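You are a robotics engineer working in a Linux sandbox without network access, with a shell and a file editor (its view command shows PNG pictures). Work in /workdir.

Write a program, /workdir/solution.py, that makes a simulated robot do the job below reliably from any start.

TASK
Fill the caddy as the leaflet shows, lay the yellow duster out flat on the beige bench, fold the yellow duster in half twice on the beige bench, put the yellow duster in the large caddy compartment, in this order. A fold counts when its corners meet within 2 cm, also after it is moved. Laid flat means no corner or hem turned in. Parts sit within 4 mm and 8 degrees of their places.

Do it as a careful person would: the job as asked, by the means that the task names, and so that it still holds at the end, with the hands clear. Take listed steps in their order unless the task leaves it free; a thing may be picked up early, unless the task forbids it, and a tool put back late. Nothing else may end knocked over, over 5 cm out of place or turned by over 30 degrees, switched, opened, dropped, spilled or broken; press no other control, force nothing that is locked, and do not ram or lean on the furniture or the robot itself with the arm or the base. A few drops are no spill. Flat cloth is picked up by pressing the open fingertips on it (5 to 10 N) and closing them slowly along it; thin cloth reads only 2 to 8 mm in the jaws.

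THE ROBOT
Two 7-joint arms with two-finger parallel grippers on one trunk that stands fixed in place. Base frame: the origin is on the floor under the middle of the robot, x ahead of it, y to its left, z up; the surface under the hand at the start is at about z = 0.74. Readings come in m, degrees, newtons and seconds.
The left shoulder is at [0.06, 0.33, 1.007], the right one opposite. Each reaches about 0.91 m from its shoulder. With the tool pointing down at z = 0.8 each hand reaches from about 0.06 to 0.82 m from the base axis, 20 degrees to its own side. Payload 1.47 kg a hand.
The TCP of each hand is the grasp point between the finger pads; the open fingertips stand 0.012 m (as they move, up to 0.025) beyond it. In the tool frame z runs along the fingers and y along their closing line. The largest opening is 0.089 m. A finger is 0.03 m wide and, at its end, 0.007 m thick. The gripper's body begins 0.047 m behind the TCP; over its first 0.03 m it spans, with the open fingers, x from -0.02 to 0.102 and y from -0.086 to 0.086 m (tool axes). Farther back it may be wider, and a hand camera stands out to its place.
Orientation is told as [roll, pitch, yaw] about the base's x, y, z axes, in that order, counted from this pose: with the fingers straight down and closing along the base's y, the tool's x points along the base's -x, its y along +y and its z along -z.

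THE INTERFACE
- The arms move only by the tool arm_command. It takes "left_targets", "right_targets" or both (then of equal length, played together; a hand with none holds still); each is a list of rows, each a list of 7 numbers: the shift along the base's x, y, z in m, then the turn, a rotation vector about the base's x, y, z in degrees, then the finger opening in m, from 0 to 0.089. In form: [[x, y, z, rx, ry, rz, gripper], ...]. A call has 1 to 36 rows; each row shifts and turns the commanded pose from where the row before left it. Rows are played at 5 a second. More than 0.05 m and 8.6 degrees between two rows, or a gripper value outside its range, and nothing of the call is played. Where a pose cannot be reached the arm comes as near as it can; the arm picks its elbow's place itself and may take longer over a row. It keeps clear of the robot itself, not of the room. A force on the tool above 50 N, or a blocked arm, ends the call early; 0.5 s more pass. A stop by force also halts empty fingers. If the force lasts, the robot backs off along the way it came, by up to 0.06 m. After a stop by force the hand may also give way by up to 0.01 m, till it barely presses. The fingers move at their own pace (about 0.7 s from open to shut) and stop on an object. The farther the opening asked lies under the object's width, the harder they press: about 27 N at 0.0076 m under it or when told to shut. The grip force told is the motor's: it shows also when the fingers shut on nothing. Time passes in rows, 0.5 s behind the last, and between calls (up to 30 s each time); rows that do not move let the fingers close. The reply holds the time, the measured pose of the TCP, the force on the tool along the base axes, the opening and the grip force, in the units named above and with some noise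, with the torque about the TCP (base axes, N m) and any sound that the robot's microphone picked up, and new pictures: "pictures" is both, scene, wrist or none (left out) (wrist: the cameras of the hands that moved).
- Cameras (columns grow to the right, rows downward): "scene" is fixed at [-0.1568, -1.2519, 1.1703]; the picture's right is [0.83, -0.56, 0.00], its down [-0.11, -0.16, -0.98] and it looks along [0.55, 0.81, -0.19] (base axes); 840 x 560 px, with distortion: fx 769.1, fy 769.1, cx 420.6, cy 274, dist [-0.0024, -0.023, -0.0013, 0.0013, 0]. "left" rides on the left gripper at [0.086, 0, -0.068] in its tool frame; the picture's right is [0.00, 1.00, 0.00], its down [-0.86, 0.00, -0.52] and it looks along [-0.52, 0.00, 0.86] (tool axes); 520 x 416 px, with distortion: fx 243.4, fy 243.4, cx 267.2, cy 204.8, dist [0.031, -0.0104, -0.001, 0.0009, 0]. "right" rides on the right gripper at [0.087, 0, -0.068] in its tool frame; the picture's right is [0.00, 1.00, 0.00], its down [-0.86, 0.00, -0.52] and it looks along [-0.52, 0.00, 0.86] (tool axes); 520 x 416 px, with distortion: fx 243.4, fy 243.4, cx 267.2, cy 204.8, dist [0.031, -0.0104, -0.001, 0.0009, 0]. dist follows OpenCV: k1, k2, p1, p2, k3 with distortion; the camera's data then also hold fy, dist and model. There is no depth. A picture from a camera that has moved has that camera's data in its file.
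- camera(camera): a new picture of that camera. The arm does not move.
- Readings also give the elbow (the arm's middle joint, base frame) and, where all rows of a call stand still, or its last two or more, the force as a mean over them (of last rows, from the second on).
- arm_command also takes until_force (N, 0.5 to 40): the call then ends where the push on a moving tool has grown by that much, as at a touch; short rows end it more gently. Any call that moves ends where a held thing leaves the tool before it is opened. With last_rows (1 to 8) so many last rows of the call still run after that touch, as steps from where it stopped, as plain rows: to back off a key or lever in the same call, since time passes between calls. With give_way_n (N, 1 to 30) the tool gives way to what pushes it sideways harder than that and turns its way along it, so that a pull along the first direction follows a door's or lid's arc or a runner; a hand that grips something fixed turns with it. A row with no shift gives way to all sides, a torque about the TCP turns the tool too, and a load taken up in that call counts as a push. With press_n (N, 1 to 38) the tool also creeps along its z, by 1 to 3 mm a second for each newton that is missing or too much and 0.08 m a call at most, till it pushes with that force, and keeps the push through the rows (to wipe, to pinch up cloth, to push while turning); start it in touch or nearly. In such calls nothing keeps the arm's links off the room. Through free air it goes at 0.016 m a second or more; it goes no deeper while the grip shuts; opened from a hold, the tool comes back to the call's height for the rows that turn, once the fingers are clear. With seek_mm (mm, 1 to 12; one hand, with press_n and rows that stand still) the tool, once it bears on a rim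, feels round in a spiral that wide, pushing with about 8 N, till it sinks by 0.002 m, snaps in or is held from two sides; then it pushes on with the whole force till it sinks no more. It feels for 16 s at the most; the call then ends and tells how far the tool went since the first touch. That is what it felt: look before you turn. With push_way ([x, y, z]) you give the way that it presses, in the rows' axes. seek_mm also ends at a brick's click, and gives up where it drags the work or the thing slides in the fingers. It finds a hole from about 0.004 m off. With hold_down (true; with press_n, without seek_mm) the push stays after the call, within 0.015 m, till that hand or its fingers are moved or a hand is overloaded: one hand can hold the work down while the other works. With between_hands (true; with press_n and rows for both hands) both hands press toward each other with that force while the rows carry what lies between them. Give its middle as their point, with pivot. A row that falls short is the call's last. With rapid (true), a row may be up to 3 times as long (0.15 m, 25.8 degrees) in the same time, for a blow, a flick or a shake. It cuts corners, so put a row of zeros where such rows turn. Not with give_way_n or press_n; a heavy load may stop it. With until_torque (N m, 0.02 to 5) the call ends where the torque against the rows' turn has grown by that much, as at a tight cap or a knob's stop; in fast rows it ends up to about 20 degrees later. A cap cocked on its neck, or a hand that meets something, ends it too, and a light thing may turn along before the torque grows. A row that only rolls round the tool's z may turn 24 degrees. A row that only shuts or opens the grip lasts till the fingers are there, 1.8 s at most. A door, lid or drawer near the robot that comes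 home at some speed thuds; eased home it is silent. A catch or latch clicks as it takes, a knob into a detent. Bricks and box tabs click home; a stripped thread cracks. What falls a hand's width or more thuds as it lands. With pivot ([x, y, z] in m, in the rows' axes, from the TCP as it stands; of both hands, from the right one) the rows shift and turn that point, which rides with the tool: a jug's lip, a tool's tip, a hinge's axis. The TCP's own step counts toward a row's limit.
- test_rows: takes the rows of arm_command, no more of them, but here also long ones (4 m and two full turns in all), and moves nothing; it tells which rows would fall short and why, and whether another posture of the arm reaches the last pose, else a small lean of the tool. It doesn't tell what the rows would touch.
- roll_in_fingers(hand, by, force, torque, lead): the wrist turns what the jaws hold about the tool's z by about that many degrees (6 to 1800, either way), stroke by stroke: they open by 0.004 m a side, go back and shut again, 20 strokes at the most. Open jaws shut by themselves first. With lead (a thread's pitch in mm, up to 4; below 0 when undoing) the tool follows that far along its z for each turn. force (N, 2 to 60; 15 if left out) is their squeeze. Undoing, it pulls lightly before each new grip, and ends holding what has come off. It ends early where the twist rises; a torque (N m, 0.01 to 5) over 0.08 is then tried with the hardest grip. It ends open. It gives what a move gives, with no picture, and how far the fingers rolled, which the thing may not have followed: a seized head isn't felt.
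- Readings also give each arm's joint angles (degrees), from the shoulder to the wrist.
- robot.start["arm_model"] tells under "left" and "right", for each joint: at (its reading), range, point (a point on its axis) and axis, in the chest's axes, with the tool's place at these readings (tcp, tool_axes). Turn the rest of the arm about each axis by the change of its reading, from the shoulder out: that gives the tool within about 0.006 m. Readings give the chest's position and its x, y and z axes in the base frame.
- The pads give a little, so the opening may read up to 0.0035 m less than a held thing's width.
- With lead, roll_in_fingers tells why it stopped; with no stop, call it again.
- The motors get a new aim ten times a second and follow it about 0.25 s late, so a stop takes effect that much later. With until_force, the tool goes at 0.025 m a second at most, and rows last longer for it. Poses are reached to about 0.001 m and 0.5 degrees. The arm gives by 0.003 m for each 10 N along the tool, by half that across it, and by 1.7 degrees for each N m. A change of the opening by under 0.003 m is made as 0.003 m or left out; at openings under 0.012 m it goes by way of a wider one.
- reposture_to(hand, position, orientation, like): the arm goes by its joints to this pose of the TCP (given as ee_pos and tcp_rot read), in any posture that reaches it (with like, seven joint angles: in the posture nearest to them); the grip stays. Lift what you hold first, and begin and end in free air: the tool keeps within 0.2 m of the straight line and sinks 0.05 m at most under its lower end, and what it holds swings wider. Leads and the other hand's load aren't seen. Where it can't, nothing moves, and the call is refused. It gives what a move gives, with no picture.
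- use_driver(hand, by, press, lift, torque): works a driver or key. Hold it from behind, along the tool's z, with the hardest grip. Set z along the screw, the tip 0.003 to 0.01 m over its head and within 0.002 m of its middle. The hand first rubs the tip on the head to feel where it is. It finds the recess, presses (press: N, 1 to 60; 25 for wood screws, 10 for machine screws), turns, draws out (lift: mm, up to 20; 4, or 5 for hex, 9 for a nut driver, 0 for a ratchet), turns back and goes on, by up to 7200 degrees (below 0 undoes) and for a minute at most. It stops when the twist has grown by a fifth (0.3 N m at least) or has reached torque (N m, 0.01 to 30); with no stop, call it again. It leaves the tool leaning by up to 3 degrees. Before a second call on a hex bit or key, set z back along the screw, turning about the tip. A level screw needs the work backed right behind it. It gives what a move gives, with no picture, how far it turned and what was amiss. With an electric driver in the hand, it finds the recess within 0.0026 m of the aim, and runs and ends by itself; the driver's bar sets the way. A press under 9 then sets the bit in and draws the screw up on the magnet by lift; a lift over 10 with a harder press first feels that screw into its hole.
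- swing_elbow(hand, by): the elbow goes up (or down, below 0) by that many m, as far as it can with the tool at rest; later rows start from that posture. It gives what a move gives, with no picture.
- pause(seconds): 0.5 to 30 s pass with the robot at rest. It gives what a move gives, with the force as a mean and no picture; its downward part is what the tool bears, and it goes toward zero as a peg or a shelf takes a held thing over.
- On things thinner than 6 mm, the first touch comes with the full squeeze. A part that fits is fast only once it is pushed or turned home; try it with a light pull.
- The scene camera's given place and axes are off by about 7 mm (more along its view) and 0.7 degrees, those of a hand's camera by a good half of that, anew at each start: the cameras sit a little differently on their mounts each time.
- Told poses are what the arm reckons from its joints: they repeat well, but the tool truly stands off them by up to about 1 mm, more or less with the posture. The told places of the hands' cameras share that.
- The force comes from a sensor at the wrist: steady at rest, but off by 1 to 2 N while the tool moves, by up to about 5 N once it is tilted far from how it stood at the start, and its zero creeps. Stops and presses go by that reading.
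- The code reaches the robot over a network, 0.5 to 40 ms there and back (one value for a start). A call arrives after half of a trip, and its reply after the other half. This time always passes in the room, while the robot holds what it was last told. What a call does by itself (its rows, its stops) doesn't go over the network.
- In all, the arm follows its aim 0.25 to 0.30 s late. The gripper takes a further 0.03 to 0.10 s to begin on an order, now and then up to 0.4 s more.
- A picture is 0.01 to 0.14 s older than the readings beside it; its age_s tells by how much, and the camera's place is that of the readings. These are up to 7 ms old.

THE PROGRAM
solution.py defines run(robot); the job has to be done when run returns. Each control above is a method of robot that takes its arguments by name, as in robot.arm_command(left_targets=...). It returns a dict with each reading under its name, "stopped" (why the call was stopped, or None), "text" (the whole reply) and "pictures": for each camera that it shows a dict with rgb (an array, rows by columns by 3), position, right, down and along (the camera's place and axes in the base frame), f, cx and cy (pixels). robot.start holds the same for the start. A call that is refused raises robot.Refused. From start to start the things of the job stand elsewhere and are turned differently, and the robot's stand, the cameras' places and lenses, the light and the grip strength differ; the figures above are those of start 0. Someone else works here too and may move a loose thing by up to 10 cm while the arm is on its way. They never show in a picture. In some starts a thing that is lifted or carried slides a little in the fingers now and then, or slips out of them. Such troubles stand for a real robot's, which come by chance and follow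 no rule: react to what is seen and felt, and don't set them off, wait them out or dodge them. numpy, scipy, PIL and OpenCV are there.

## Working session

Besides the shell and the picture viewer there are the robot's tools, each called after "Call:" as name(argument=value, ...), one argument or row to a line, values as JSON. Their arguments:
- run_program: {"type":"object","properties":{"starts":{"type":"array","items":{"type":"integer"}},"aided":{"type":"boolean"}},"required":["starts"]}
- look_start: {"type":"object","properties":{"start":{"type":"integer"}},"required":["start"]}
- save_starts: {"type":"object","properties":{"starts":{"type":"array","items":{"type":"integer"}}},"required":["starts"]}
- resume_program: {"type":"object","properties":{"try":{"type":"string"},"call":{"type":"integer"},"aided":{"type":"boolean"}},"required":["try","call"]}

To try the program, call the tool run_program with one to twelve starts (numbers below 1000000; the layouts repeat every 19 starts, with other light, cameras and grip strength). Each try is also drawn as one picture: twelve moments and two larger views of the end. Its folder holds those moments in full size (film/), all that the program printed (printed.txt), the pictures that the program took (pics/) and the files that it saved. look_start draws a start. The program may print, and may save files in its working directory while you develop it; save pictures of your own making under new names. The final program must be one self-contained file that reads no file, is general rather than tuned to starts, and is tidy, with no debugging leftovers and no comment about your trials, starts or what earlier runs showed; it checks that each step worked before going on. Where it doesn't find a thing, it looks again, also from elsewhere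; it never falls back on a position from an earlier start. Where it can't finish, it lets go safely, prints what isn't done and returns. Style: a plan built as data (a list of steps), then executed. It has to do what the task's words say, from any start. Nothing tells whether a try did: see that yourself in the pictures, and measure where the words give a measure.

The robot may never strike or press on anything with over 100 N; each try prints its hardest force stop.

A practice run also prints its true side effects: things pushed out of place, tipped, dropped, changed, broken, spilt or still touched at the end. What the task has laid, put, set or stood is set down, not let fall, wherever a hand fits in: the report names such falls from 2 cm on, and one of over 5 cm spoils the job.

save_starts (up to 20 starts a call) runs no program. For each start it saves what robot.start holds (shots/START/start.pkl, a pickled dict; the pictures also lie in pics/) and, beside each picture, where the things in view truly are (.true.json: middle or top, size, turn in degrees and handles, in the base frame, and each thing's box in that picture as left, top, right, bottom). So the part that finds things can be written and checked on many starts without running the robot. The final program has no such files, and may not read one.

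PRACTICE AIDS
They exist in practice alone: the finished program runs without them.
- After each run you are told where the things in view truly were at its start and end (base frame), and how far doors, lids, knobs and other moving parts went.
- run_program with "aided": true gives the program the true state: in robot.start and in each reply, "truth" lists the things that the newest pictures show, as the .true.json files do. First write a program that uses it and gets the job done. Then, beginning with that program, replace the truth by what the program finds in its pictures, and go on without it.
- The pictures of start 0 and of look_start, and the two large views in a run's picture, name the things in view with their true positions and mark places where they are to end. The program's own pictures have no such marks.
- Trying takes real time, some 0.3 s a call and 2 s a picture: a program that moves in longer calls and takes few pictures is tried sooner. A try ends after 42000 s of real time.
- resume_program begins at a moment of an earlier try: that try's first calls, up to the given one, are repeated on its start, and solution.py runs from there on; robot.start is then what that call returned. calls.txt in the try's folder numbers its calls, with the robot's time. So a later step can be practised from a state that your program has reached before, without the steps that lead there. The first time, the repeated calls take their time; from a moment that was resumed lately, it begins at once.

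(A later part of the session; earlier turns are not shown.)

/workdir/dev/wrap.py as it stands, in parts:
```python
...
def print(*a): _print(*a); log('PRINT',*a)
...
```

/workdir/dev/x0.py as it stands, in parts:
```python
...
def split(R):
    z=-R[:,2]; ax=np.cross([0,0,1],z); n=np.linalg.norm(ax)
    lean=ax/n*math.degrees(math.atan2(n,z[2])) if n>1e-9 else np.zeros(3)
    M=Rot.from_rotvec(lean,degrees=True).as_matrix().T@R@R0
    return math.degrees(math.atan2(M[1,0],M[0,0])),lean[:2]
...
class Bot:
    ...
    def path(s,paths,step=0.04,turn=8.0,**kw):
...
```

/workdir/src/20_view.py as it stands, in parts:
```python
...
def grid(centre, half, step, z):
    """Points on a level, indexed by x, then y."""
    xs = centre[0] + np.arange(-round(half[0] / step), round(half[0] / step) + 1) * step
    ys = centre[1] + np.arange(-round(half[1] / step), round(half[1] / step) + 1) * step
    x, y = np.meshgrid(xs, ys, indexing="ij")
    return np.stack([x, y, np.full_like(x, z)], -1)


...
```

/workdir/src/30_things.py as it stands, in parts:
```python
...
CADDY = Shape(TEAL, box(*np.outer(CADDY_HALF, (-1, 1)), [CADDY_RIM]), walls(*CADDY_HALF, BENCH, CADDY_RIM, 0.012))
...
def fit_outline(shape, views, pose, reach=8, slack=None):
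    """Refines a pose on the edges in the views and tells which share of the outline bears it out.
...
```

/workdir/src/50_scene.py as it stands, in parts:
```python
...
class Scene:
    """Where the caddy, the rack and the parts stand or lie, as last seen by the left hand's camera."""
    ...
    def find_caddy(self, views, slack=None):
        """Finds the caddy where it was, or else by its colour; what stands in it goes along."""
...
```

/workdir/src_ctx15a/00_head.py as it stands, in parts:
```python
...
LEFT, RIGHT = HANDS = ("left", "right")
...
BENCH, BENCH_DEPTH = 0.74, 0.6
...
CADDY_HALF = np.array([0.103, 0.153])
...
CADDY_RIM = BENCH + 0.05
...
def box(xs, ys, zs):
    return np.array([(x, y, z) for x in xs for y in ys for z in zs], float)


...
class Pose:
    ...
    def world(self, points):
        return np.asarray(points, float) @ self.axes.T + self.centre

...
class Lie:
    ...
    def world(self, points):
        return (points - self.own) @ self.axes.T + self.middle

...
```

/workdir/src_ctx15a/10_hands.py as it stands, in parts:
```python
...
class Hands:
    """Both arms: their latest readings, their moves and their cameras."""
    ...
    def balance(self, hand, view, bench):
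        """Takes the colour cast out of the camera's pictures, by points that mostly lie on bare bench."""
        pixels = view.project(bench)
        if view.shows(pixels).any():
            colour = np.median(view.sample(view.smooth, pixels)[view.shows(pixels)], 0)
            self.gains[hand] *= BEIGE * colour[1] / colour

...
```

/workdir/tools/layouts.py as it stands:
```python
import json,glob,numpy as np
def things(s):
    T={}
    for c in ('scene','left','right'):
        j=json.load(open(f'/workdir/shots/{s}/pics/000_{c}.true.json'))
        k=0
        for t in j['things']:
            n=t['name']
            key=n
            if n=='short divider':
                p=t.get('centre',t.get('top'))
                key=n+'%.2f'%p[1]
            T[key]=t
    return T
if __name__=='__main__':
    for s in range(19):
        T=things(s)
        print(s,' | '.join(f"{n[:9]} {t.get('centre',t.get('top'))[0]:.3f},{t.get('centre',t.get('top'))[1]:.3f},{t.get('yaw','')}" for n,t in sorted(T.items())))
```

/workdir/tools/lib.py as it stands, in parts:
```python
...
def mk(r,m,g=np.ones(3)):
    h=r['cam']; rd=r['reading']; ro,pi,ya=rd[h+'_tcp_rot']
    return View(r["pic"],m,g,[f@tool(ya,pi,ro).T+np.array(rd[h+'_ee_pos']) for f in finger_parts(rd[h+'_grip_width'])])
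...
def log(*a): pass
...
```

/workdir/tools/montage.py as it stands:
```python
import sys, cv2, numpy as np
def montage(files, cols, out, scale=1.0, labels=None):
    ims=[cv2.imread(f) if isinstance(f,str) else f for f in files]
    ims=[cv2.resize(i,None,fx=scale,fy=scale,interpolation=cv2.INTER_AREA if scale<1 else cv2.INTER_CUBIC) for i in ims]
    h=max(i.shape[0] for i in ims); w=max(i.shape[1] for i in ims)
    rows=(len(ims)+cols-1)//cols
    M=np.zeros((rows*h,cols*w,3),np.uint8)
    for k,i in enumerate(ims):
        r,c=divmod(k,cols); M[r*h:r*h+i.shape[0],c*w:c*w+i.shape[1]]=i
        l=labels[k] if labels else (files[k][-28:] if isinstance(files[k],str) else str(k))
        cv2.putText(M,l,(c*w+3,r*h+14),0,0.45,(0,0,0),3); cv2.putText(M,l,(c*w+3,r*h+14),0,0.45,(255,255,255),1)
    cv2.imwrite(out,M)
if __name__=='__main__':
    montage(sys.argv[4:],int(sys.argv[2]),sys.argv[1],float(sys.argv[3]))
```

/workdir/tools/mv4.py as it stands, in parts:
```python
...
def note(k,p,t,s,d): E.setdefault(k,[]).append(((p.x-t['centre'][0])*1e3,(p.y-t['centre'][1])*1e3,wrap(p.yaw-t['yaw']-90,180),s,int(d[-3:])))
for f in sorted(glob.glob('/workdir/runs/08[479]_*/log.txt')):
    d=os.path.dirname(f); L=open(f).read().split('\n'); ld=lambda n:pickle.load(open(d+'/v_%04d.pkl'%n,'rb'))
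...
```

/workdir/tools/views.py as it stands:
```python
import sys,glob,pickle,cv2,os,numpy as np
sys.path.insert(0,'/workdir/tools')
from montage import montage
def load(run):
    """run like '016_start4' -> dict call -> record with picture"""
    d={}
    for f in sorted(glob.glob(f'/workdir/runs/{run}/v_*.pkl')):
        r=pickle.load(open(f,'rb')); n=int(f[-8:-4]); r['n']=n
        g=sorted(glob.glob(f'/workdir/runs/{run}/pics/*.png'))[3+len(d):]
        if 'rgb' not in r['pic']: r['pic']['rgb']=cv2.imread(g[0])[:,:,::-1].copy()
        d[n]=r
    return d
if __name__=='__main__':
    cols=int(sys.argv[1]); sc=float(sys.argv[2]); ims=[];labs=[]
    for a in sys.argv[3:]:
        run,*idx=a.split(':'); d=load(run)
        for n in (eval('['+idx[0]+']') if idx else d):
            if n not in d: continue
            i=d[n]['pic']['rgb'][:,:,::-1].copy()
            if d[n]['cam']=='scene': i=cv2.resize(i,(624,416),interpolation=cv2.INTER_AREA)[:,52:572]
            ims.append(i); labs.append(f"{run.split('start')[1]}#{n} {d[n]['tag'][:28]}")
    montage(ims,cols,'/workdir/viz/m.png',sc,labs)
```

```bash
cd /workdir; tail -32 runs/091_start541/log.txt | cut -c1-220; echo; for s in 547 548; do grep -v '^  #' runs/091_start$s/log.txt | tail -26 | cut -c1-220; echo; done
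```

```text
  #299 camera left look_from<see<spread
  #300 415s/498 travel<look_from<see l:[ 0.6168 -0.0728 1.0524] [-0.1 14.8 89.8] F[-0.3 0.3 -0.1] T[-0.03 -0.07 0.03] w0.0598 j[31, 43, 0, 44, 12, 85, -59] head pan, tilt: [6.2, 55.3]
  #301 416s/498 wait<look_from<see l:[ 0.6167 -0.0728 1.052 ] [ 0. 14.8 89.9] F[-0.4 0.2 -0.2] T[-0.02 -0.07 0.04] w0.0598 j[31, 43, 0, 44, 12, 85, -59] head pan, tilt: [6.2, 55.3]
  #302 camera left look_from<see<spread
  #303 419s/501 travel<look_from<see l:[0.6091 0.0156 1.0721] [  0.   0.1 -145. ] F[-0.4 0.2 -0.2] T[-0.02 -0.06 0.02] w0.0598 j[31, 39, -3, 44, 2, 97, 64] head pan, tilt: [6.2, 55.3]
  #304 420s/501 wait<look_from<see l:[0.6091 0.0155 1.072 ] [  0.   0.1 -145. ] F[-0.5 0.4 0. ] T[-0.05 -0.08 0.02] w0.0598 j[31, 39, -3, 44, 2, 97, 64] head pan, tilt: [6.2, 55.3]
  #305 camera left look_from<see<spread
  #306 425s/505 travel<look_from<see l:[ 0.5131 -0.0742 1.0724] [ 0. 0. -5.] F[-0.3 0.2 0.1] T[-0.02 -0.05 0. ] w0.0598 j[39, 30, 5, 60, -2, 91, -142] head pan, tilt: [6.2, 55.3]
  #307 425s/505 wait<look_from<see l:[ 0.5132 -0.0741 1.0724] [ 0.  0. -4.9] F[-0.3 0.5 -0.2] T[-0.06 -0.05 0.01] w0.0598 j[39, 30, 5, 60, -2, 91, -142] head pan, tilt: [6.2, 55.3]
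  #308 camera left look_from<see<spread
Traceback (most recent call last):
  File "solution.py", line 2574, in run
    try: _run(_Rec(robot))
         ~~~~^^^^^^^^^^^^^
  File "solution.py", line 2515, in run
    undone = execute(make_plan(scene, Packer(hands, scene), Folder(hands, scene)))
  File "solution.py", line 2501, in execute
    plan[index].action()
    ~~~~~~~~~~~~~~~~~~^^
  File "solution.py", line 2272, in spread
    sheet = self.see()
  File "solution.py", line 2085, in see
    log('SEE',round(sheet.area/0.09,3),round(sheet.stray,4),np.round(sheet.sides*1000),'curl',round(max(map(sheet.curled,DIAGONALS))*1e3),'blunt',round(max(map(sheet.blunt,DIAGONALS))*1000,1),'ruf',round(sheet.ruffled()*
                                                                                                    ~~~^^^^^^^^^^^^^^^^^^^^^^^^^^^^^
  File "solution.py", line 1896, in curled
    for view, share in zip(self.views, self.shares) if share[near].max() > 0.5]
                                                       ~~~~~~~~~~~~~~~^^
ValueError: zero-size array to reduction operation maximum which has no identity

PRINT CRASH ValueError('zero-size array to reduction operation maximum which has no identity')

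MOUNT [0.003210410241021422, 0.002426788358471459, -0.003791026220617536, -0.3286553141658545, -0.26275498920228546, -0.4318814767499126] (619.7,409.9,0.04) (461.2,409.9,0.00)
STEP put the long divider in its place
PLAN long divider (443.7,409.9,0.00) (619.7,363.9,-89.96) 0.09 [ 0.     -0.012   0.7855] (-90.00000000000001, array([ 0., -0.,  0.]))
follow long divider 1 0.99 (444.1,409.4,-0.06) (-0.1,0.6,0.06)
follow long divider 1 1.0 (444.2,408.0,-0.09) (-0.2,2.0,0.09)
INHAND long divider gripped [ 1.9 -0.1  0.6] yaw 0 tilt 0 w 0.0029 24.8 
LOAD long divider -0.1 0.1
LOST long divider [0.4447 0.3962 0.8541] 0.0 22.8
PRINT Looking again: the long divider is not in the hand.
caddy 6 0.99
follow sponge 6 0.91 (374.0,453.5,-156.15) (-1.2,-0.1,0.15)
follow cream cleaner 6 1.0 (451.3,601.1,-0.00) (0.7,-1.1,91.00)
follow glass spray 6 0.84 (392.2,277.1,0.00) (0.8,-0.1,101.00)
LOCATE 51 0.84 [0.4432 0.3952 0.77  ] 3
caddy 11 0.99
LOCATE 105 0.77 [0.5111 0.4168 0.7617] 173
STUDY long divider at [0.511 0.417 0.762] err [67.1  5.8 -3.3] tilt 173/0
follow long divider 11 0.41 (517.8,413.5,-179.85) (73.8,2.4,179.85)
DRAG long divider [-0.008   0.0002  0.    ] (2.1189464154587649e-16, array([ -0.4024, -14.9946,   0.    ]))
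REACH -0.0034 stopped in row 20 (left hand): the force on the tool changed by as much as was asked; the commanded pose now lies on the row's line, as far along as the tool got
caddy 5 0.98
LOCATE 48 0.77 [0.5128 0.4179 0.7616] 7
STUDY long divider at [0.513 0.418 0.762] err [68.8  6.9 -3.4] tilt 7/0
follow long divider 5 0.41 (518.7,417.5,179.59) (74.7,7.0,-179.59)
PRINT Could not put the long divider in its place: the long divider lies where it cannot be taken.
PRINT Not done: put the long divider in its place; put the far short divider in its place; put the near short divider in its place; put the sponge in its place; put the cream cleaner in its place; put the glass spray in 

INHAND far short divider lifted [1.9 0.4 1. ] yaw 0 tilt 0 w 0.0027 19.2 
caddy 1 1.0
DOWN far short divider (0.0,0.0,0.00) 0.0015 [-0.08, -0.06, 0.0]
INHAND far short divider down [1.5 0.3 0.5] yaw 0 tilt 0 w 0.0027 18.8 
caddy 3 0.93
follow far short divider 3 0.66 (553.0,412.4,0.04) (-1.0,-1.4,-0.04)
SITS far short divider (0.3,1.6,-0.08) true (-1.0,-0.0,0.00)
STEP put the near short divider in its place
PLAN near short divider (378.1,576.5,0.00) (484.7,410.6,0.12) 0.09 [0.     0.     0.7855] (-90.00000000000001, array([ 0., -0.,  0.]))
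follow near short divider 1 1.0 (378.4,575.5,-0.06) (0.6,0.5,0.06)
follow near short divider 1 1.0 (378.6,574.4,0.12) (0.4,1.6,-0.12)
INHAND near short divider gripped [ 1.3 -0.3  0.4] yaw 0 tilt 0 w 0.0031 19.2 
LOAD near short divider -0.4 0.4
LOST near short divider [0.3782 0.5736 0.8423] 0.0 17.7
PRINT Looking again: the near short divider is not in the hand.
caddy 6 1.0
follow sponge 6 0.92 (372.8,703.4,-172.36) (-1.1,0.6,-0.64)
follow cream cleaner 6 0.82 (277.1,668.3,-0.00) (0.9,-0.3,-49.00)
follow glass spray 6 0.72 (269.7,252.1,0.00) (1.3,-0.1,176.00)
LOCATE 26 0.8 [0.4111 0.555  0.7625] 7
caddy 11 0.99
LOCATE 65 0.88 [0.4111 0.5673 0.7614] 173
STUDY near short divider at [0.411 0.567 0.761] err [31.1 -8.7 -3.6] tilt 173/0
follow near short divider 11 0.61 (412.6,566.6,-179.73,z-3) (32.5,-9.6,179.73)
PRINT Could not put the near short divider in its place: the near short divider lies where it cannot be taken.
PRINT Not done: put the near short divider in its place; put the sponge in its place; put the cream cleaner in its place; put the glass spray in its place; check the filled caddy; lay the duster out flat; fold the duster
```

```bash
cd /workdir; sed -n 40,190p src/70_sheet.py
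```

```text
class Sheet:
    """The duster's outline, anticlockwise, with how far from flat on the bench each point of it is."""

    def __init__(self, views, centre, z=BENCH + 0.001):
        self.views, self.points = views, grid(centre, (0.32, 0.36), 0.001, z)
        self.shares = [self.yellow_in(view) for view in views]
        least, most = (np.nan_to_num(pick.reduce(self.shares)) for pick in (np.fmin, np.fmax))
        labels, _ = ndimage.label(ndimage.binary_opening(least > 0.5, iterations=2))
        sizes = np.bincount(labels.ravel(), minlength=2)[1:]
        self.area = sizes.max() * 1e-6
        if self.area < 0.004:
            return
        self.inside = ndimage.binary_fill_holes(ndimage.binary_dilation(labels == 1 + sizes.argmax(), iterations=4)
                                                & (least > 0.5))
        self.area, self.centre = self.inside.sum() * 1e-6, self.points[self.inside].mean(0)
        self.trace()
        around = self.outline + 0.004 * self.outward
        self.whole = (np.any([view.shows(view.project(around)) for view in views], 0).all()
                      and np.isfinite(self.beside(least, [0.004])).all())
        self.raised = np.clip(self.beside(most - least, np.arange(-0.002, 0.02, 0.001)), 0, 1).sum(1) * 0.001
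        self.square_up()

    def yellow_in(self, view):
        """How yellow the view shows each point of the map; not a number where it is hidden or dark."""
        pixels = view.project(self.points)
        shown = view.shows(pixels) & (view.sample(view.light, pixels) > 25)
        return np.where(shown, view.sample(yellowness(view, self.points[::10, ::10]), pixels), np.nan)

    def still_in(self, view):
        """Whether the view shows the duster where it was."""
        return (self.yellow_in(view)[ndimage.binary_erosion(self.inside, iterations=9)] < 0.3).sum() < 300

    def ruffled(self, way=AHEAD, reach=1.0):
        """The area of thin shadows, as a turned-in hem or corner throws, within reach of the corner that way."""
        inner, depths = ndimage.binary_erosion(self.inside, iterations=9), []
        nearest = tuple(ndimage.distance_transform_edt(~ndimage.binary_erosion(self.inside, iterations=5),
                                                       return_distances=False, return_indices=True))
        for view in self.views:
            pixels = view.project(self.points + UP * 0.005)
            light = ndimage.gaussian_filter(np.log(view.sample(view.light, pixels) + 1)[nearest], 1.5)
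            depths.append(np.where(view.shows(pixels), ndimage.black_tophat(light, 17), 0))
        shadows = self.points[inner & (np.median(depths, 0) > 0.05)]
        return (np.linalg.norm(shadows - self.corner(way), axis=1) < reach).sum() * 1e-6

    def curled(self, way):
        """How high the corner that way stands, by how far its tip shifts from view to view."""
        corner = self.corner(way)
        out, near = level(corner - self.centre), np.linalg.norm(self.points - corner, axis=2) < 0.025
        sights = [((corner - view.eye) @ out / (view.eye - corner)[2], (self.points[near & (share > 0.5)] @ out).max())
                  for view, share in zip(self.views, self.shares) if share[near].max() > 0.5]
        slants, tips = np.reshape(sights, (-1, 2)).T
        return np.polyfit(slants, tips, 1)[0] if len(slants) and np.ptp(slants) > 0.25 else 0.0

    def blunt(self, way):
        """How far the outline stays short of the corner that way."""
        return np.linalg.norm(self.outline - self.corner(way), axis=1).min()

    def corner(self, way):
        return self.corners[np.argmax(self.corners @ way)]

    def innermost(self):
        """Points on the duster, those first that lie farthest from its outline."""
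        depths = ndimage.distance_transform_edt(self.inside)[::15, ::15]
        return self.points[::15, ::15][depths > 15][np.argsort(-depths[depths > 15])]

    def trace(self):
        contours, _ = cv2.findContours(self.inside.astype(np.uint8), cv2.RETR_EXTERNAL, cv2.CHAIN_APPROX_NONE)
        cells = max(contours, key=len)[:, 0]
        ring = ndimage.gaussian_filter1d(self.points[cells[:, 1], cells[:, 0]], 1.5, axis=0, mode="wrap")
        ring = np.concatenate([ring, ring[:1]])
        run = np.concatenate([[0], np.cumsum(np.linalg.norm(np.diff(ring, axis=0), axis=1))])
        self.outline = np.column_stack([np.interp(np.arange(0, run[-1], STRIDE), run, axis) for axis in ring.T])
        along = np.roll(self.outline, -3, 0) - np.roll(self.outline, 3, 0)
        self.outward = np.cross(along, UP) / np.maximum(np.linalg.norm(along, axis=1, keepdims=True), 1e-9)

    def beside(self, image, offsets):
        """A map's values at those distances outside each point of the outline."""
        spots = self.outline[:, None] + self.outward[:, None] * np.asarray(offsets)[:, None]
        cells = (spots - self.points[0, 0])[..., :2] / 0.001
        return ndimage.map_coordinates(image, np.moveaxis(cells, -1, 0), order=1, cval=np.nan)

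    def stretch(self, start, end):
        """The indices of the outline from one to the other."""
        return np.arange(start, start + (end - start) % len(self.outline) + 1) % len(self.outline)

    def spots(self):
        """Places on the outline, each with how much it looks like a true corner."""
        ring, arm = self.outline, round(0.024 / STRIDE)
        back, ahead = (np.roll(ring, side * arm, 0) - ring for side in (1, -1))
        angles = np.degrees(np.arctan2(np.cross(ahead, back)[:, 2], (ahead * back).sum(1))) % 360
        sharp = (angles == ndimage.minimum_filter1d(angles, 2 * arm, mode="wrap")) & (angles < 135)
        spots = [(k, 0.0) for k in range(0, len(ring), arm) if 150 < angles[k] < 200]
        for k in np.flatnonzero(sharp):
            sides = self.stretch(k - 18, k - 3), self.stretch(k + 3, k + 18)
            before, after = (line_through(ring[side]) for side in sides)
            angle = math.degrees(math.acos(np.clip(-before[1] @ after[1], -1, 1)))
            blunt = norm(crossing(before, after) - ring[k]) if 30 < angle < 150 else 0.0
            raised = float(np.nanmean(self.raised[self.stretch(k - 15, k + 15)]))
            spots.append((int(k), 1 / (1 + ((angle - 90) / 18) ** 2 + (blunt / 0.006) ** 2 + (raised / 0.005) ** 2
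                                       + ((before[2] + after[2]) / 0.0015) ** 2)))
        return spots

    def hem_pinch(self, index, way, inward):
        """The pinch so far inside the outline, with its yaw along the outline: anticlockwise for a way of 1."""
        behind, here, ahead = self.outline.take([index - 6 * way, index, index + 6 * way], 0, mode="wrap")
        return Pinch(at(here + inward * way * left_of(level(ahead - behind)), BENCH), bearing(ahead - behind))

    def pairs(self, inward):
        """Pairs of pinches, those first that are likeliest to lie on one near hem; corners are left free to hang."""
        options = []
        for (start, merit), (end, other_merit) in permutations(self.spots(), 2):
            between, (first, second) = self.stretch(start, end), self.outline[[start, end]]
            apart = norm(second - first)
            if apart < 0.315 and len(between) * STRIDE < 0.33:
                score = merit + other_merit + 0.3 * np.mean(self.raised[between] < 0.004) + apart - first[0] - second[0]
                score += 0.7 * (apart > 0.285 and min(merit, other_merit) > 0.1)
                for inset in (25, 17, 9):
                    pair = (self.hem_pinch(start + inset * (merit > 0), 1, inward),
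                            self.hem_pinch(end - inset * (other_merit > 0), -1, inward))
                    if norm(pair[0].point - pair[1].point) > 0.135:
                        options.append((score + 0.004 * inset, pair))
        return [pair for _, pair in sorted(options, key=lambda option: -option[0])]

    def square_up(self):
        """Fits four straight sides: their corners and lengths, and how far the outline strays from them."""
        rough = cv2.boxPoints(cv2.minAreaRect(np.float32(self.outline[:, :2] * 1000))) / 1000
        ends = sorted(int(np.argmin(np.linalg.norm(self.outline[:, :2] - corner, axis=1))) for corner in rough)
        sides = [self.outline[self.stretch(start, end)] for start, end in zip(ends, np.roll(ends, -1))]
        self.corners, self.stray = self.outline[ends], 1.0
        if min(map(len, sides)) >= 20:
            lines = [line_through(side[3:-3]) for side in sides]
            self.corners = np.array([crossing(lines[k - 1], lines[k]) for k in range(4)])
            strays = [np.abs((side - middle) @ left_of(along)).max() for side, (middle, along, _) in zip(sides, lines)]
            self.stray = max(*strays, *np.linalg.norm(self.corners - self.outline[ends], axis=1) / 2)
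        self.sides = np.linalg.norm(np.roll(self.corners, -1, 0) - self.corners, axis=1)

    def measures(self, length, width, stray):
        """Whether the outline is a clean rectangle with sides within those bounds."""
        pairs = sorted(self.sides.reshape(2, 2).T, key=sum)
        return self.stray < stray and all(low < side < high for (low, high), pair in zip((width, length), pairs)
                                          for side in pair)

    def side_facing(self, way):
        """The pose of the middle of the side that faces that way, with x across the duster, and the span across."""
        middles = (self.corners + np.roll(self.corners, -1, 0)) / 2
        spans = np.roll(middles, 2, 0) - middles
        k = np.argmin([level(span) @ way for span in spans])
        return Pose(*middles[k, :2], bearing(spans[k])), norm(spans[k])
```

```bash
cd /workdir; sed -n 1,22p src/35_fallen.py; sed -n 44,120p src/35_fallen.py; grep 'camera' runs/091_start547/log.txt | sed -n 10,26p | cut -c1-60 | tr '\n' ';'; echo; grep 'camera' runs/091_start548/log.txt | tail -12 | cut -c1-60 | tr '\n' ';'; ls tools | tr '\n' ' '
```

```text
# ---------------------------------------------------------------- finding a fallen part

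def ramp(values, low, high):
    return np.clip((values - low) / (high - low), 0, 1)


def whiteness(view, bench):
    """For each pixel, from 0 to 1, how surely it is white; `bench` are points that mostly lie on bare bench."""
    pixels = view.project(bench)
    tints = np.log(view.smooth + 4) @ np.array([(1, -1, 0), (-1, 0, 1), (0, 1, 0)], np.float32).T
    samples = view.sample(tints, pixels)[view.shows(pixels)]
    samples = samples[(abs(samples[:, 0] - 0.1) < 0.16) & (abs(samples[:, 0] + samples[:, 1] + 0.22) < 0.14)]
    redder, bluer, brighter = np.moveaxis(tints - np.median([*samples, (0.1, -0.32, 4.7)], 0), 2, 0)
    bright = np.float32(ramp(bluer, 0.03, 0.11) * ramp(redder, 0.12, 0.04) * ramp(brighter, -1.2, -0.8))
    core, disc = np.float32(bright * ramp(redder, -0.3, -0.15)), np.ones((3, 3), np.uint8)
    ridges = ramp(cv2.morphologyEx(tints[..., 2], cv2.MORPH_TOPHAT, disc, iterations=4), 0.05, 0.15)
    core = np.maximum(cv2.morphologyEx(core, cv2.MORPH_OPEN, disc, iterations=2), core * ridges)
    return np.minimum(cv2.dilate(core, disc), bright * ramp(redder, -0.6, -0.3))




class Locator:
    """Finds how a part lies by laying its surface over its colours in several views."""

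    def __init__(self, shape, views, caddy, bench):
        self.shape, self.views, self.caddy = shape, views, caddy
        self.images = [self.evidence(view, bench) for view in views]
        self.points, self.normals = shape.skin()
        self.white = shape.white(self.points[:, 0], self.points[:, 2])
        self.random = np.random.default_rng(0)

    def evidence(self, view, bench):
        """For each pixel: how white it is, how much it has the shape's own colour, and how much neither."""
        over_bench = view.silhouette([bench], 0)
        own = view.share(self.shape.colour) * (self.shape.colour is not BRIGHT)
        white = np.minimum(whiteness(view, bench), 1 - own)
        rest = (1 - white - own) * np.where(self.shape.colour is BRIGHT, over_bench, 1)
        return np.float32(np.dstack([white * over_bench, own, rest]) * view.clear[..., None])

    def behind_caddy(self, points, eye):
        local, eye = self.caddy.local(points), self.caddy.local(eye)
        at_rim = local + (eye - local) * np.maximum((CADDY_RIM - local[..., 2:]) / (eye[2] - local[..., 2:]), 0)
        return np.all(abs(local[..., :2]) < CADDY_HALF, -1) != np.all(abs(at_rim[..., :2]) < CADDY_HALF, -1)

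    def scores(self, middles, turns, images, every=1):
        """For each lie, the areas seen in right and in wrong colours. Upright faces mirror the colours round them."""
        points = (self.points[::every] - self.shape.middle) @ turns.transpose(0, 2, 1) + middles[:, None]
        normals, right, wrong = self.normals[::every] @ turns.transpose(0, 2, 1), 1e-9, 0.0
        lit = ramp(normals[..., 2] / np.linalg.norm(normals, axis=2), 0.1, 0.6)
        is_white = self.white[::every]
        for view, image in zip(self.views, images):
            sight = view.eye - middles
            areas = np.maximum(normals @ sight[..., None], 0)[..., 0] / np.linalg.norm(sight, axis=1)[:, None]
            areas[self.behind_caddy(points, view.eye)] = 0
            white, own, rest = np.moveaxis(view.sample(image, view.project(points)), 2, 0)
            right = right + (areas * np.where(is_white, white + 0.6 * own, own + 0.3 * white)).sum(1)
            wrong = wrong + (areas * rest * np.maximum(lit, np.where(is_white, 0.05, 0.5))).sum(1)
        return right, wrong + (right + wrong) * np.maximum(BENCH - 0.001 - points[..., 2].min(1), 0) / 0.03

    def seeds(self, region):
        """Places in the region, the more of them where all views show the part's colours."""
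        points = np.array([region + UP * height for height in np.arange(0.005, 0.1, 0.01)])
        suits = np.array([view.sample(cv2.dilate(image @ np.float32((1, 1, -1)), None), view.project(points))
                          * ~self.behind_caddy(points, view.eye) for view, image in zip(self.views, self.images)])
        chance = ndimage.gaussian_filter(np.maximum(suits.sum(0) - 1, 0), (0.5, 1.5, 1.5)).ravel() ** 3 + 1e-12
        return points.reshape(-1, 3)[self.random.choice(len(chance), 2000, p=chance / chance.sum())]

    def improve(self, middles, turns, kept, size):
        """Keeps so many of the best lies and tries changes of about that size on each."""
        images = [cv2.GaussianBlur(image, (0, 0), max(400 * size, 0.8)) for image in self.images]

        def merits():
            right, wrong = self.scores(middles, turns, images, 5 if size > 0.004 else 1)
            return right - wrong * min(0.002 / size, 1)

        best, firsts = np.argsort(-merits())[:kept], np.arange(kept) * 24
        for _ in range(12):
            steps = self.random.normal(size=(kept * 24, 6)) * self.random.random((kept * 24, 6)) ** 2 * 2 * size
            spins = turn(steps[:, 3:] * 1500)
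            steps[firsts], spins[firsts], spins[firsts + 1] = 0, np.eye(3), turn(AHEAD * 180)
            middles, turns = np.repeat(middles[best], 24, 0) + steps[:, :3], np.repeat(turns[best], 24, 0) @ spins
            best = firsts + merits().reshape(kept, 24).argmax(1)
        return middles[best], turns[best]

    def find(self, region):
        """The best lie in the region; None unless enough surface is seen, and nearly all of it in the right colours."""
        middles = self.seeds(region)
        turns = Rotation.from_quat(self.random.normal(size=(len(middles), 4))).as_matrix()
        for kept, size in ((32, 0.012), (16, 0.006), (6, 0.003), (3, 0.0015), (2, 0.0008)):
            middles, turns = self.improve(middles, turns, kept, size)
        right, wrong = self.scores(middles, turns, self.images)
        best = np.argmax(right - wrong)
        log('LOCATE',round(right[best]*1e4),round(right[best]/(right+wrong)[best],2),middles[best],round(math.degrees(math.acos(turns[best][2,2]))))  #DEV
        found = right[best] > max(0.001, 2 * wrong[best])
        return Lie(middles[best], turns[best], self.shape.middle) if found else None
  #29 camera left take<fit<execute;  #34 camera left tin<close_on<take;  #41 camera left look_from<look_around<hunt;  #44 camera left look_from<look_around<hunt;  #47 camera left look_from<look_around<hunt;  #50 camera left look_from<look_around<hunt;  #53 camera left look_from<look_around<hunt;  #56 camera left look_from<look_around<hunt;  #59 camera left look_from<look_at<close_ups;  #62 camera left look_from<look_at<close_ups;  #65 camera left look_from<look_at<close_ups;  #68 camera left look_from<look_at<close_ups;  #71 camera left look_from<look_at<close_ups;  #82 camera left look_from<look_at<close_ups;  #85 camera left look_from<look_at<close_ups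;  #88 camera left look_from<look_at<close_ups;  #91 camera left look_from<look_at<close_ups;
  #99 camera left tin<close_on<take;  #106 camera left look_from<look_around<hunt;  #109 camera left look_from<look_around<hunt;  #112 camera left look_from<look_around<hunt;  #115 camera left look_from<look_around<hunt;  #118 camera left look_from<look_around<hunt;  #121 camera left look_from<look_around<hunt;  #124 camera left look_from<look_at<close_ups;  #127 camera left look_from<look_at<close_ups;  #130 camera left look_from<look_at<close_ups;  #133 camera left look_from<look_at<close_ups;  #136 camera left look_from<look_at<close_ups;a.py b.sh both.py bott.py casts.py chain.py chamf.py chamf2.py chamf3.py chamf4.py cloth.py corners.py curl.py drops.py ends.pkl ends.py final.sh firstflat.py flat.py flatq.py folds.py hand.py jaws.py judge.py last.sh layouts.py lib.py lines.py loc.py montage.py mv.py mv2.py mv3.py mv4.py names.py notch.py peeks.py plans.py q.py r.sh reach.py resc.py ruf.py s.sh shots.py spr.py sub.py sum.py surv.py tops.py trk.py views.py 
```

```bash
cd /workdir; cat tools/loc.py; python tools/views.py 4 0.9 091_start547:47,59,62,65 091_start548:106,112,115,124,127,130,133,136
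```

```text
"""loc.py regex_of_runs regex_of_parts : the locator on the drop data"""
import time
_main=__name__=='__main__'; __name__='x'
exec(open('/workdir/tools/drops.py').read())
PARTS={p.name:p for p in DIVIDERS+LOOSE}
TN={'long divider':LONG,'pink sponge':PAD,'cream cleaner bottle':CLEANER,'glass spray bottle':SPRAYER}
class FakeHands:
    def __init__(s,rack):
        exec(open('/workdir/dev/arm.py').read(),globals())
        s.arm={h:Arm(h,ARM[h],vec(0,0,1.0072)) for h in HANDS}; s.wall=rack.y+0.28
    wall_gap=Hands.wall_gap; posture=Hands.posture; route=Hands.route
def truths(c):
    T={}
    for r in c['recs']:
        k=0
        for t in r['truth']:
            n=t['name']
            if n=='short divider': n+=str(k); k+=1
            T[n]=t
    return T
def scene_of(c):
    """scene with the other parts as the program would know them, and the true entry of the dropped one"""
    S=Scene(FakeHands(c['rack'])); S.caddy,S.rack=c['caddy'],c['rack']; part=PARTS[c['name']]; T=truths(c); mine=None
    sh=[T[n] for n in ('short divider0','short divider1') if n in T]
    if part.shape is SHORT_DIVIDER:
        home=lambda t:min(norm((t['centre']-p.centre)[:2]) for p in ([S.home(FAR)] if part is NEAR else [S.rack.then(q) for q in RACK_PLACES[1:]]))+t['tilt']/1000
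        sh.sort(key=home); mine=sh[-1]; S.where[FAR if part is NEAR else NEAR]=tp(sh[0])
    else:
        for p,t in zip((FAR,NEAR),sh):
            if t['tilt']<5: S.where[p]=tp(t)
    others=[]
    for n,p in TN.items():
        if n not in T: continue
        t=T[n]
        if p is part: mine=t
        elif t['tilt']<5 and t['centre'][2]>0.7: S.where[p]=replace(tp(t),lift=t['foot_top_z'][0]-p.shape.foot)
        else: others.append(p)
    return S,part,mine,others
def draw(view,pts,col=(0,0,255)):
    im=u8(view.rgb); 
    for x,y in view.project(pts):
        if 0<=x<520 and 0<=y<416: im[int(round(y))%416,int(round(x))%520]=col
    return im
if _main:
    ims=[];labs=[]
    for run in sorted(os.listdir('/workdir/runs')):
        if re.search(sys.argv[1],run) and run[:3] in('064','065'):
            old={}
            for c in drops(run):
                if not re.search(sys.argv[2],c['name']): continue
                S,part,t,others=scene_of(c); views=[mk(r,c['mount']) for r in c['recs']]; t0=time.time()
                S.where.update({o:old[o] for o in others if o in old})
                lie,share,area=S.locate(part,views)
                if area>40e-4: old[part]=lie
                e=(lie.middle-t['centre'])*1000 if t else vec(0,0,0)
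                tilt=math.degrees(math.acos(np.clip(lie.axes[2,2],-1,1)))
                print(run[-3:],c['name'][:11].ljust(11),np.round(e,1),f"tilt {tilt:.0f}/{t and t['tilt']} share {share:.2f} area {area*1e4:.0f} {time.time()-t0:.0f}s",[o.name[:5] for o in others],flush=True)
                v=views[3]; im=draw(v,lie.world(part.shape.body)); x,y=np.clip(v.project(lie.middle).astype(int),80,[440,336]); ims.append(cv2.resize(im[y-80:y+80,x-80:x+80],None,fx=1.5,fy=1.5)); labs.append(run[-3:]+c['name'][:6])
    show(ims,7,1.0,labs)
```

View /workdir/viz/m.png

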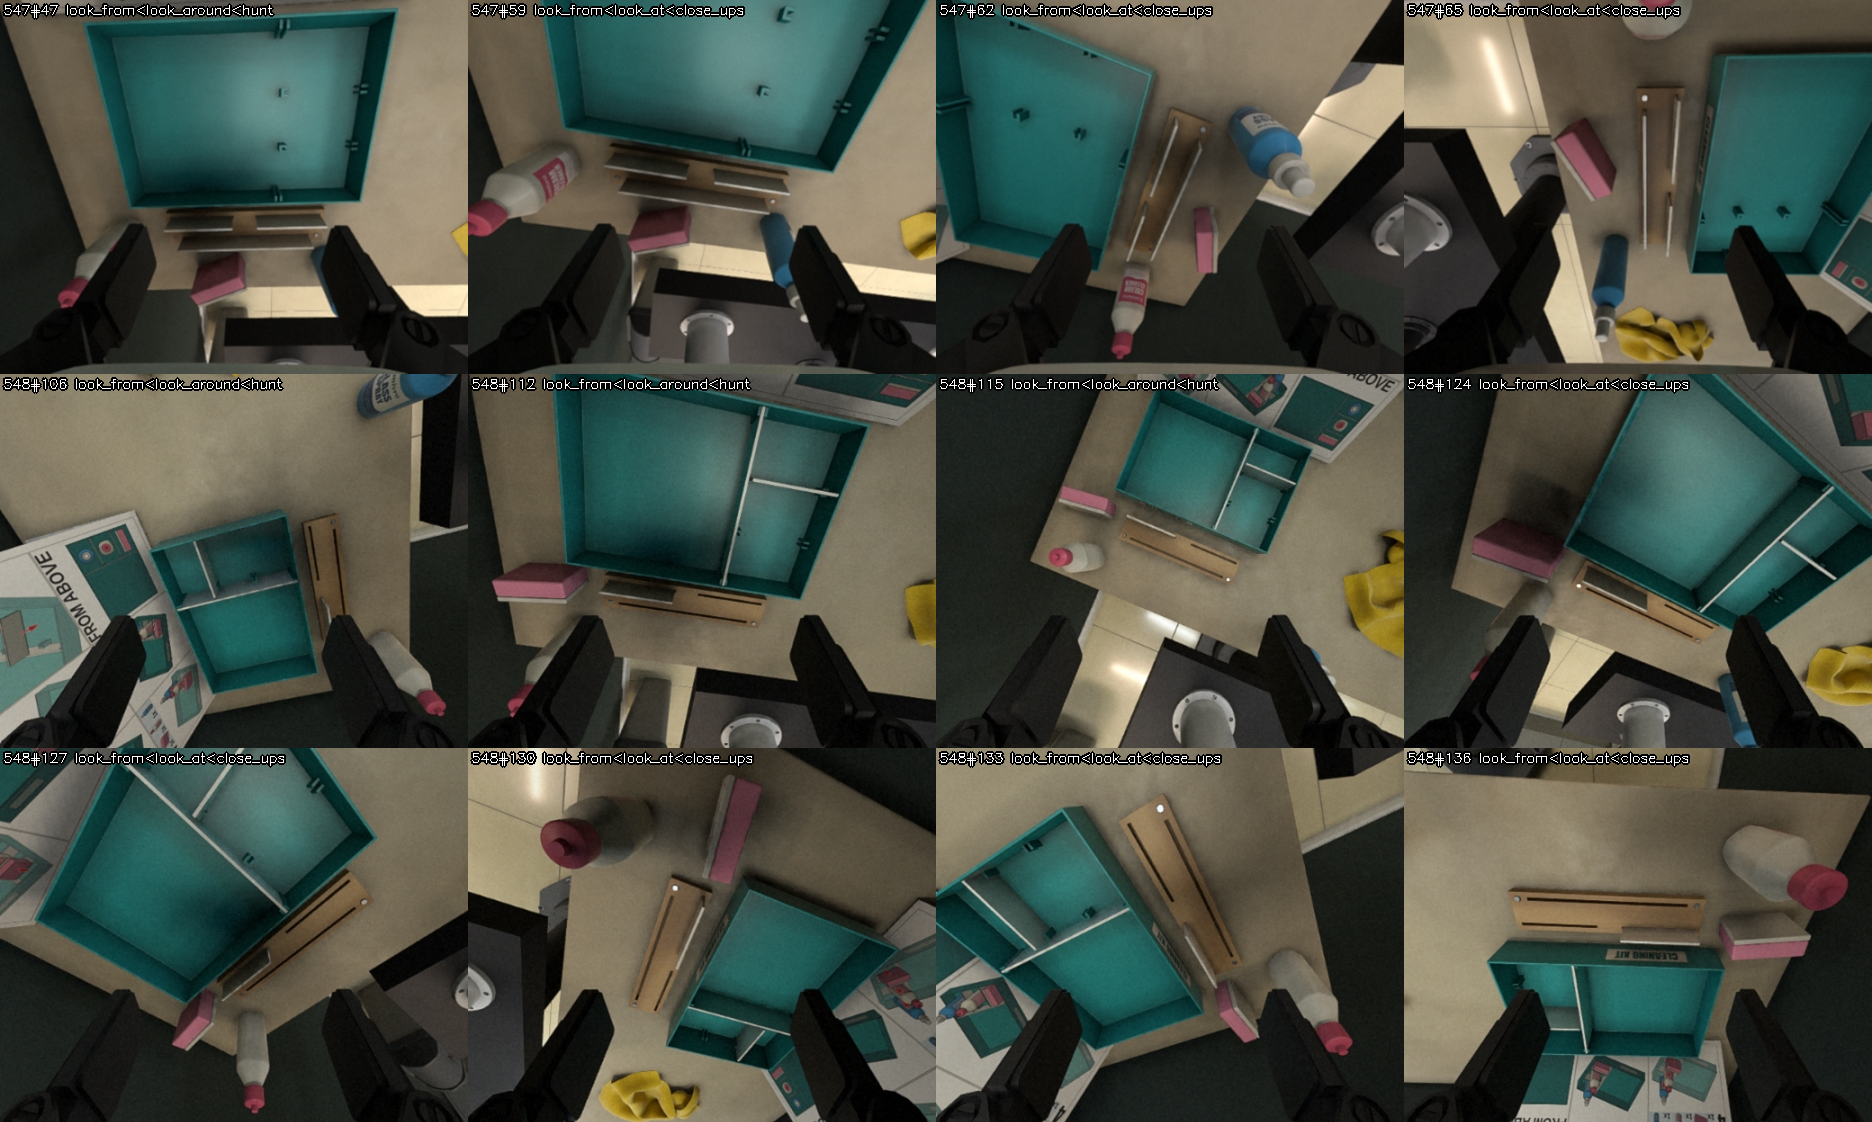

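```bash
cd /workdir/tools; sed -i "s#runs/08\[479\]_\*#runs/'+sys.argv[2]+'_*#" mv4.py; (OMP_NUM_THREADS=1 python mv4.py rim '09[01]' > /tmp/a.txt 2>&1 &) ; OMP_NUM_THREADS=1 python mv4.py both '09[01]' > /tmp/b.txt 2>&1; sleep 3; cat /tmp/a.txt /tmp/b.txt | tail -40; cd ..; for r in 084 087 089 091; do echo $r $(cat runs/${r}_*/log.txt | grep -E '^follow .*divider 3 ' | awk '{print $(NF-2)}' | sort | head -12); done; grep -h -E '^follow .*divider (5|6|7|8|9|1.) ' runs/08*/log.txt runs/09*/log.txt | cut -c1-100 | sort -k5 | head -70
```

```text
Traceback (most recent call last):
  File "/workdir/tools/mv4.py", line 43, in <module>
    if kind=='sight' and hs: sh=KIT[k-1].shape; V=[V[0].without([replace(tp(hs[0]),lift=hs[0]['centre'][2]-sh.middle[2]).world(sh.body)])]
                                ~~~^^^^^
IndexError: tuple index out of range
Traceback (most recent call last):
  File "/workdir/tools/mv4.py", line 43, in <module>
    if kind=='sight' and hs: sh=KIT[k-1].shape; V=[V[0].without([replace(tp(hs[0]),lift=hs[0]['centre'][2]-sh.middle[2]).world(sh.body)])]
                                ~~~^^^^^
IndexError: tuple index out of range
084 0.98 0.99 0.99 0.99 0.99 0.99 1.0 1.0 1.0 1.0 1.0 1.0
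087 0.98 0.99 0.99 0.99 1.0 1.0 1.0 1.0 1.0 1.0 1.0 1.0
089 0.97 0.99 0.99 1.0 1.0 1.0 1.0 1.0 1.0 1.0 1.0 1.0
091 0.66 0.71 0.74 0.85 0.86 0.9 0.91 0.96 0.99 0.99 0.99 1.0
follow long divider 11 0.41 (517.8,413.5,-179.85) (73.8,2.4,179.85)
follow long divider 5 0.41 (518.7,417.5,179.59) (74.7,7.0,-179.59)
follow long divider 11 0.9 (512.5,332.2,-90.91) (-0.8,-0.5,-0.09)
follow long divider 5 1.0 (416.2,166.2,35.28,z-3) (-0.2,-0.1,-0.28)
follow long divider 5 1.0 (416.3,196.4,-140.60,z-3) (-0.2,-0.7,-0.40)
follow long divider 11 1.0 (437.7,409.3,-179.93) (-4.3,-0.7,179.93)
follow long divider 11 1.0 (487.1,359.6,-179.81) (-4.9,-0.4,179.81)
follow long divider 11 1.0 (494.6,359.7,0.10) (-0.6,0.3,-0.10)
follow long divider 5 1.0 (515.0,214.9,-104.31,z-3) (0.6,1.2,0.31)
follow near short divider 11 0.39 (452.7,303.9,-177.81) (-144.8,147.6,179.81)
follow near short divider 11 0.61 (412.6,566.6,-179.73,z-3) (32.5,-9.6,179.73)
follow near short divider 11 0.98 (474.0,476.3,-179.85) (-3.0,0.3,179.85)
follow far short divider 11 0.99 (373.6,244.8,0.02) (4.4,0.2,-0.02)
follow far short divider 11 1.0 (502.7,324.4,-100.87) (0.4,0.3,-0.13)
follow near short divider 5 0.95 (536.5,103.5,64.74,z-3) (1.1,-1.1,-179.74)
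follow near short divider 5 0.95 (536.9,104.3,64.86,z-3) (-0.1,2.0,-179.86)
follow near short divider 5 1.0 (507.4,143.3,67.52,z-3) (-0.1,-0.7,179.48)
follow far short divider 5 1.0 (548.0,94.1,64.21,z-3) (0.8,0.4,-0.21)
follow far short divider 5 1.0 (565.3,125.5,-111.90,z-3) (0.2,0.9,-0.10)
```

```bash
cd /workdir; grep -E '^follow .*divider 3 0\.[5-9][0-6]' runs/091*/log.txt | cut -c1-120; grep -h -E '^(caddy [137]|MOUNT)' runs/091_start54[78]/log.txt | cut -c1-200 | head -22; cd tools; cat > cal.py <<'E'
"""calibration variants: prints the mount of each, against a reference fitted on true poses"""
from lib import *
import lib,re,os
RIM=box(*np.outer(CADDY_HALF,(-1,1)),[CADDY_RIM]); BOTH=box(*np.outer(CADDY_HALF,(-1,1)),[BENCH,CADDY_RIM])
def lg(*a):
    if a[0]=='caddy': lib.last=a[2]
lib.log=lg
def data(f):
    d=os.path.dirname(f); L=open(f).read().split('\n'); ld=lambda n:pickle.load(open(d+'/v_%04d.pkl'%n,'rb'))
    i=next(k for k,l in enumerate(L) if l.startswith('MOUNT'))
    R=[ld(int(m[1])) for m in (re.match(r'  #(\d+) camera left (\S+)',l) for l in L[:i]) if m]
    return d,L[i:],ld,R
def calib(R,steps):
    mount=np.zeros(6); s=Scene(None); CADDY.outline=RIM
    s.find_caddy([mk(R[0],mount)]); H=Hands.__new__(Hands); H.gains={LEFT:np.ones(3)}
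    H.balance(LEFT,mk(R[0],mount),s.caddy.world(grid((-0.02, -0.22), (0.12, 0.05), 0.005, BENCH))); g=H.gains[LEFT]
    V=[mk(r,mount,g) for r in R[1:]]
    for o,n,reach,sl in steps:
        CADDY.outline=o; s.caddy,su=fit_outline(CADDY,V[:n],s.caddy,reach,sl)
    CADDY.outline=RIM
    return mount,g,s.caddy,su,V
A,B=(0.004,0.4),(0.003,0.3)
VAR={'rim':[(RIM,3,14,A),(RIM,9,14,B)],'old':[(BOTH,3,14,A),(BOTH,9,14,B)],'rim2':[(RIM,3,14,A),(RIM,9,14,B),(RIM,9,3,B)],'mix':[(RIM,3,14,A),(RIM,9,14,B),(BOTH,9,3,B)]}
if __name__=='__main__':
  for f in sorted(glob.glob('/workdir/runs/'+sys.argv[1]+'/log.txt')):
    d,L,ld,R=data(f)
    for k,st in VAR.items():
        m,g,c,su,V=calib(R,st); print(d[-3:],len(V),k.ljust(4),np.round(m*[1e3,1e3,1e3,1,1,1],2),c,round(su,2))
E
python cal.py '091_start54[06789]'
```

```text
runs/091_start543/log.txt:follow far short divider 3 0.71 (654.6,308.0,-179.85) (0.6,-0.0,-0.15)
runs/091_start544/log.txt:follow near short divider 3 0.91 (636.5,257.6,179.92) (0.5,-0.4,0.08)
runs/091_start548/log.txt:follow long divider 3 0.74 (519.5,464.0,-89.59) (-0.0,0.5,-0.41)
runs/091_start548/log.txt:follow far short divider 3 0.66 (553.0,412.4,0.04) (-1.0,-1.4,-0.04)
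runs/091_start549/log.txt:follow far short divider 3 0.85 (544.7,277.9,-0.94) (0.3,0.1,-0.06)
runs/091_start549/log.txt:follow near short divider 3 0.86 (477.4,278.9,178.93) (0.4,0.9,0.07)
runs/091_start551/log.txt:follow long divider 3 0.96 (663.0,208.7,89.75) (0.3,-0.0,0.25)
caddy 1 1.0
caddy 3 0.87
caddy 7 1.0
MOUNT [0.003210410241021422, 0.002426788358471459, -0.003791026220617536, -0.3286553141658545, -0.26275498920228546, -0.4318814767499126] (619.7,409.9,0.04) (461.2,409.9,0.00)
caddy 11 0.99
caddy 1 0.96
caddy 3 0.91
MOUNT [0.004142626832927078, -0.001702643822389818, 0.004178936767591398, 0.021925971940628952, 0.09314634752046705, 0.07722860145254862] (519.1,510.5,0.10) (360.6,510.5,0.00)
caddy 1 0.94
caddy 3 1.0
caddy 1 1.0
caddy 3 0.93
caddy 11 0.99
540 7 rim  [ 6.73 -1.65  3.28 -0.31 -0.02 -0.25] Pose(x=np.float64(0.7202157151064326), y=np.float64(0.41001776666821727), yaw=np.float64(0.05638870950748417), lift=0.0) 1.0
540 7 old  [ 6.64 -1.79  4.43 -0.3  -0.01 -0.32] Pose(x=np.float64(0.7202812758799183), y=np.float64(0.4101703253575725), yaw=np.float64(0.13197053699249925), lift=0.0) 0.86
540 7 rim2 [ 6.73 -1.65  3.28 -0.31 -0.02 -0.25] Pose(x=np.float64(0.7202149871743423), y=np.float64(0.4100220137715759), yaw=np.float64(0.05915678562397486), lift=0.0) 1.0
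540 7 mix  [ 6.46 -2.11  4.05 -0.33  0.02 -0.36] Pose(x=np.float64(0.7202388112308881), y=np.float64(0.4102926598331262), yaw=np.float64(0.18229479966586), lift=0.0) 0.9
546 7 rim  [-0.51 -0.15 -9.04 -0.26  0.3  -0.11] Pose(x=np.float64(0.5191841342189821), y=np.float64(0.45999228475708426), yaw=np.float64(0.13436329555147725), lift=0.0) 1.0
546 7 old  [-0.67 -0.68 -8.55 -0.29  0.31 -0.15] Pose(x=np.float64(0.519250904940526), y=np.float64(0.4601842097417108), yaw=np.float64(0.18382249512905607), lift=0.0) 0.93
546 7 rim2 [-0.52 -0.16 -9.04 -0.26  0.3  -0.11] Pose(x=np.float64(0.5191847455039819), y=np.float64(0.4599920638931753), yaw=np.float64(0.13426953448743426), lift=0.0) 1.0
546 7 mix  [-0.66 -0.71 -8.58 -0.3   0.31 -0.15] Pose(x=np.float64(0.5192581767077439), y=np.float64(0.4601822545033771), yaw=np.float64(0.18053270928351942), lift=0.0) 0.93
547 7 rim  [ 3.24  2.42 -3.79 -0.33 -0.27 -0.43] Pose(x=np.float64(0.6196622187436204), y=np.float64(0.40994797952749984), yaw=np.float64(0.03350177113854907), lift=0.0) 1.0
547 7 old  [ 2.81  1.64 -2.7  -0.4  -0.21 -0.62] Pose(x=np.float64(0.6197247783192952), y=np.float64(0.4103990322921382), yaw=np.float64(0.23094828423838085), lift=0.0) 0.95
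547 7 rim2 [ 3.01  2.49 -3.77 -0.32 -0.24 -0.48] Pose(x=np.float64(0.6196347709742648), y=np.float64(0.4100312562583233), yaw=np.float64(0.09099415509496325), lift=0.0) 1.0
547 7 mix  [ 2.91  1.65 -2.72 -0.4  -0.23 -0.64] Pose(x=np.float64(0.619726543935558), y=np.float64(0.4104175721031557), yaw=np.float64(0.2378149603834823), lift=0.0) 0.95
548 4 rim  [ 4.22 -1.71  4.08  0.02  0.08  0.08] Pose(x=np.float64(0.5190896982465155), y=np.float64(0.5104847958491733), yaw=np.float64(0.0998846422439285), lift=0.0) 1.0
548 4 old  [ 4.14 -3.9   4.69 -0.24  0.11  0.16] Pose(x=np.float64(0.5191616499181925), y=np.float64(0.5110478487950091), yaw=np.float64(0.017438978563263218), lift=0.0) 0.98
548 4 rim2 [ 4.24 -1.96  4.04 -0.01  0.08  0.08] Pose(x=np.float64(0.5190923126801248), y=np.float64(0.5105029756530134), yaw=np.float64(0.09633685445182671), lift=0.0) 1.0
548 4 mix  [ 4.15 -3.83  4.67 -0.23  0.11  0.16] Pose(x=np.float64(0.5191596165775355), y=np.float64(0.5110461163068198), yaw=np.float64(0.02075859831678734), lift=0.0) 0.98
549 7 rim  [-2.74 -1.49  0.42 -0.41 -0.33  0.2 ] Pose(x=np.float64(0.5129901513075079), y=np.float64(0.3803075249850798), yaw=np.float64(-1.052788112727007), lift=0.0) 1.0
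549 7 old  [-2.92 -2.06  1.09 -0.45 -0.33  0.1 ] Pose(x=np.float64(0.5130506733154866), y=np.float64(0.3807085447351437), yaw=np.float64(-0.9464756937386057), lift=0.0) 0.95
549 7 rim2 [-3.05 -1.44  0.45 -0.41 -0.29  0.15] Pose(x=np.float64(0.5129604570108411), y=np.float64(0.3803777416636416), yaw=np.float64(-0.9909032299009365), lift=0.0) 1.0
549 7 mix  [-2.89 -2.06  1.1  -0.45 -0.33  0.1 ] Pose(x=np.float64(0.5130523687192833), y=np.float64(0.3807067407952963), yaw=np.float64(-0.9485112678989601), lift=0.0) 0.95
```

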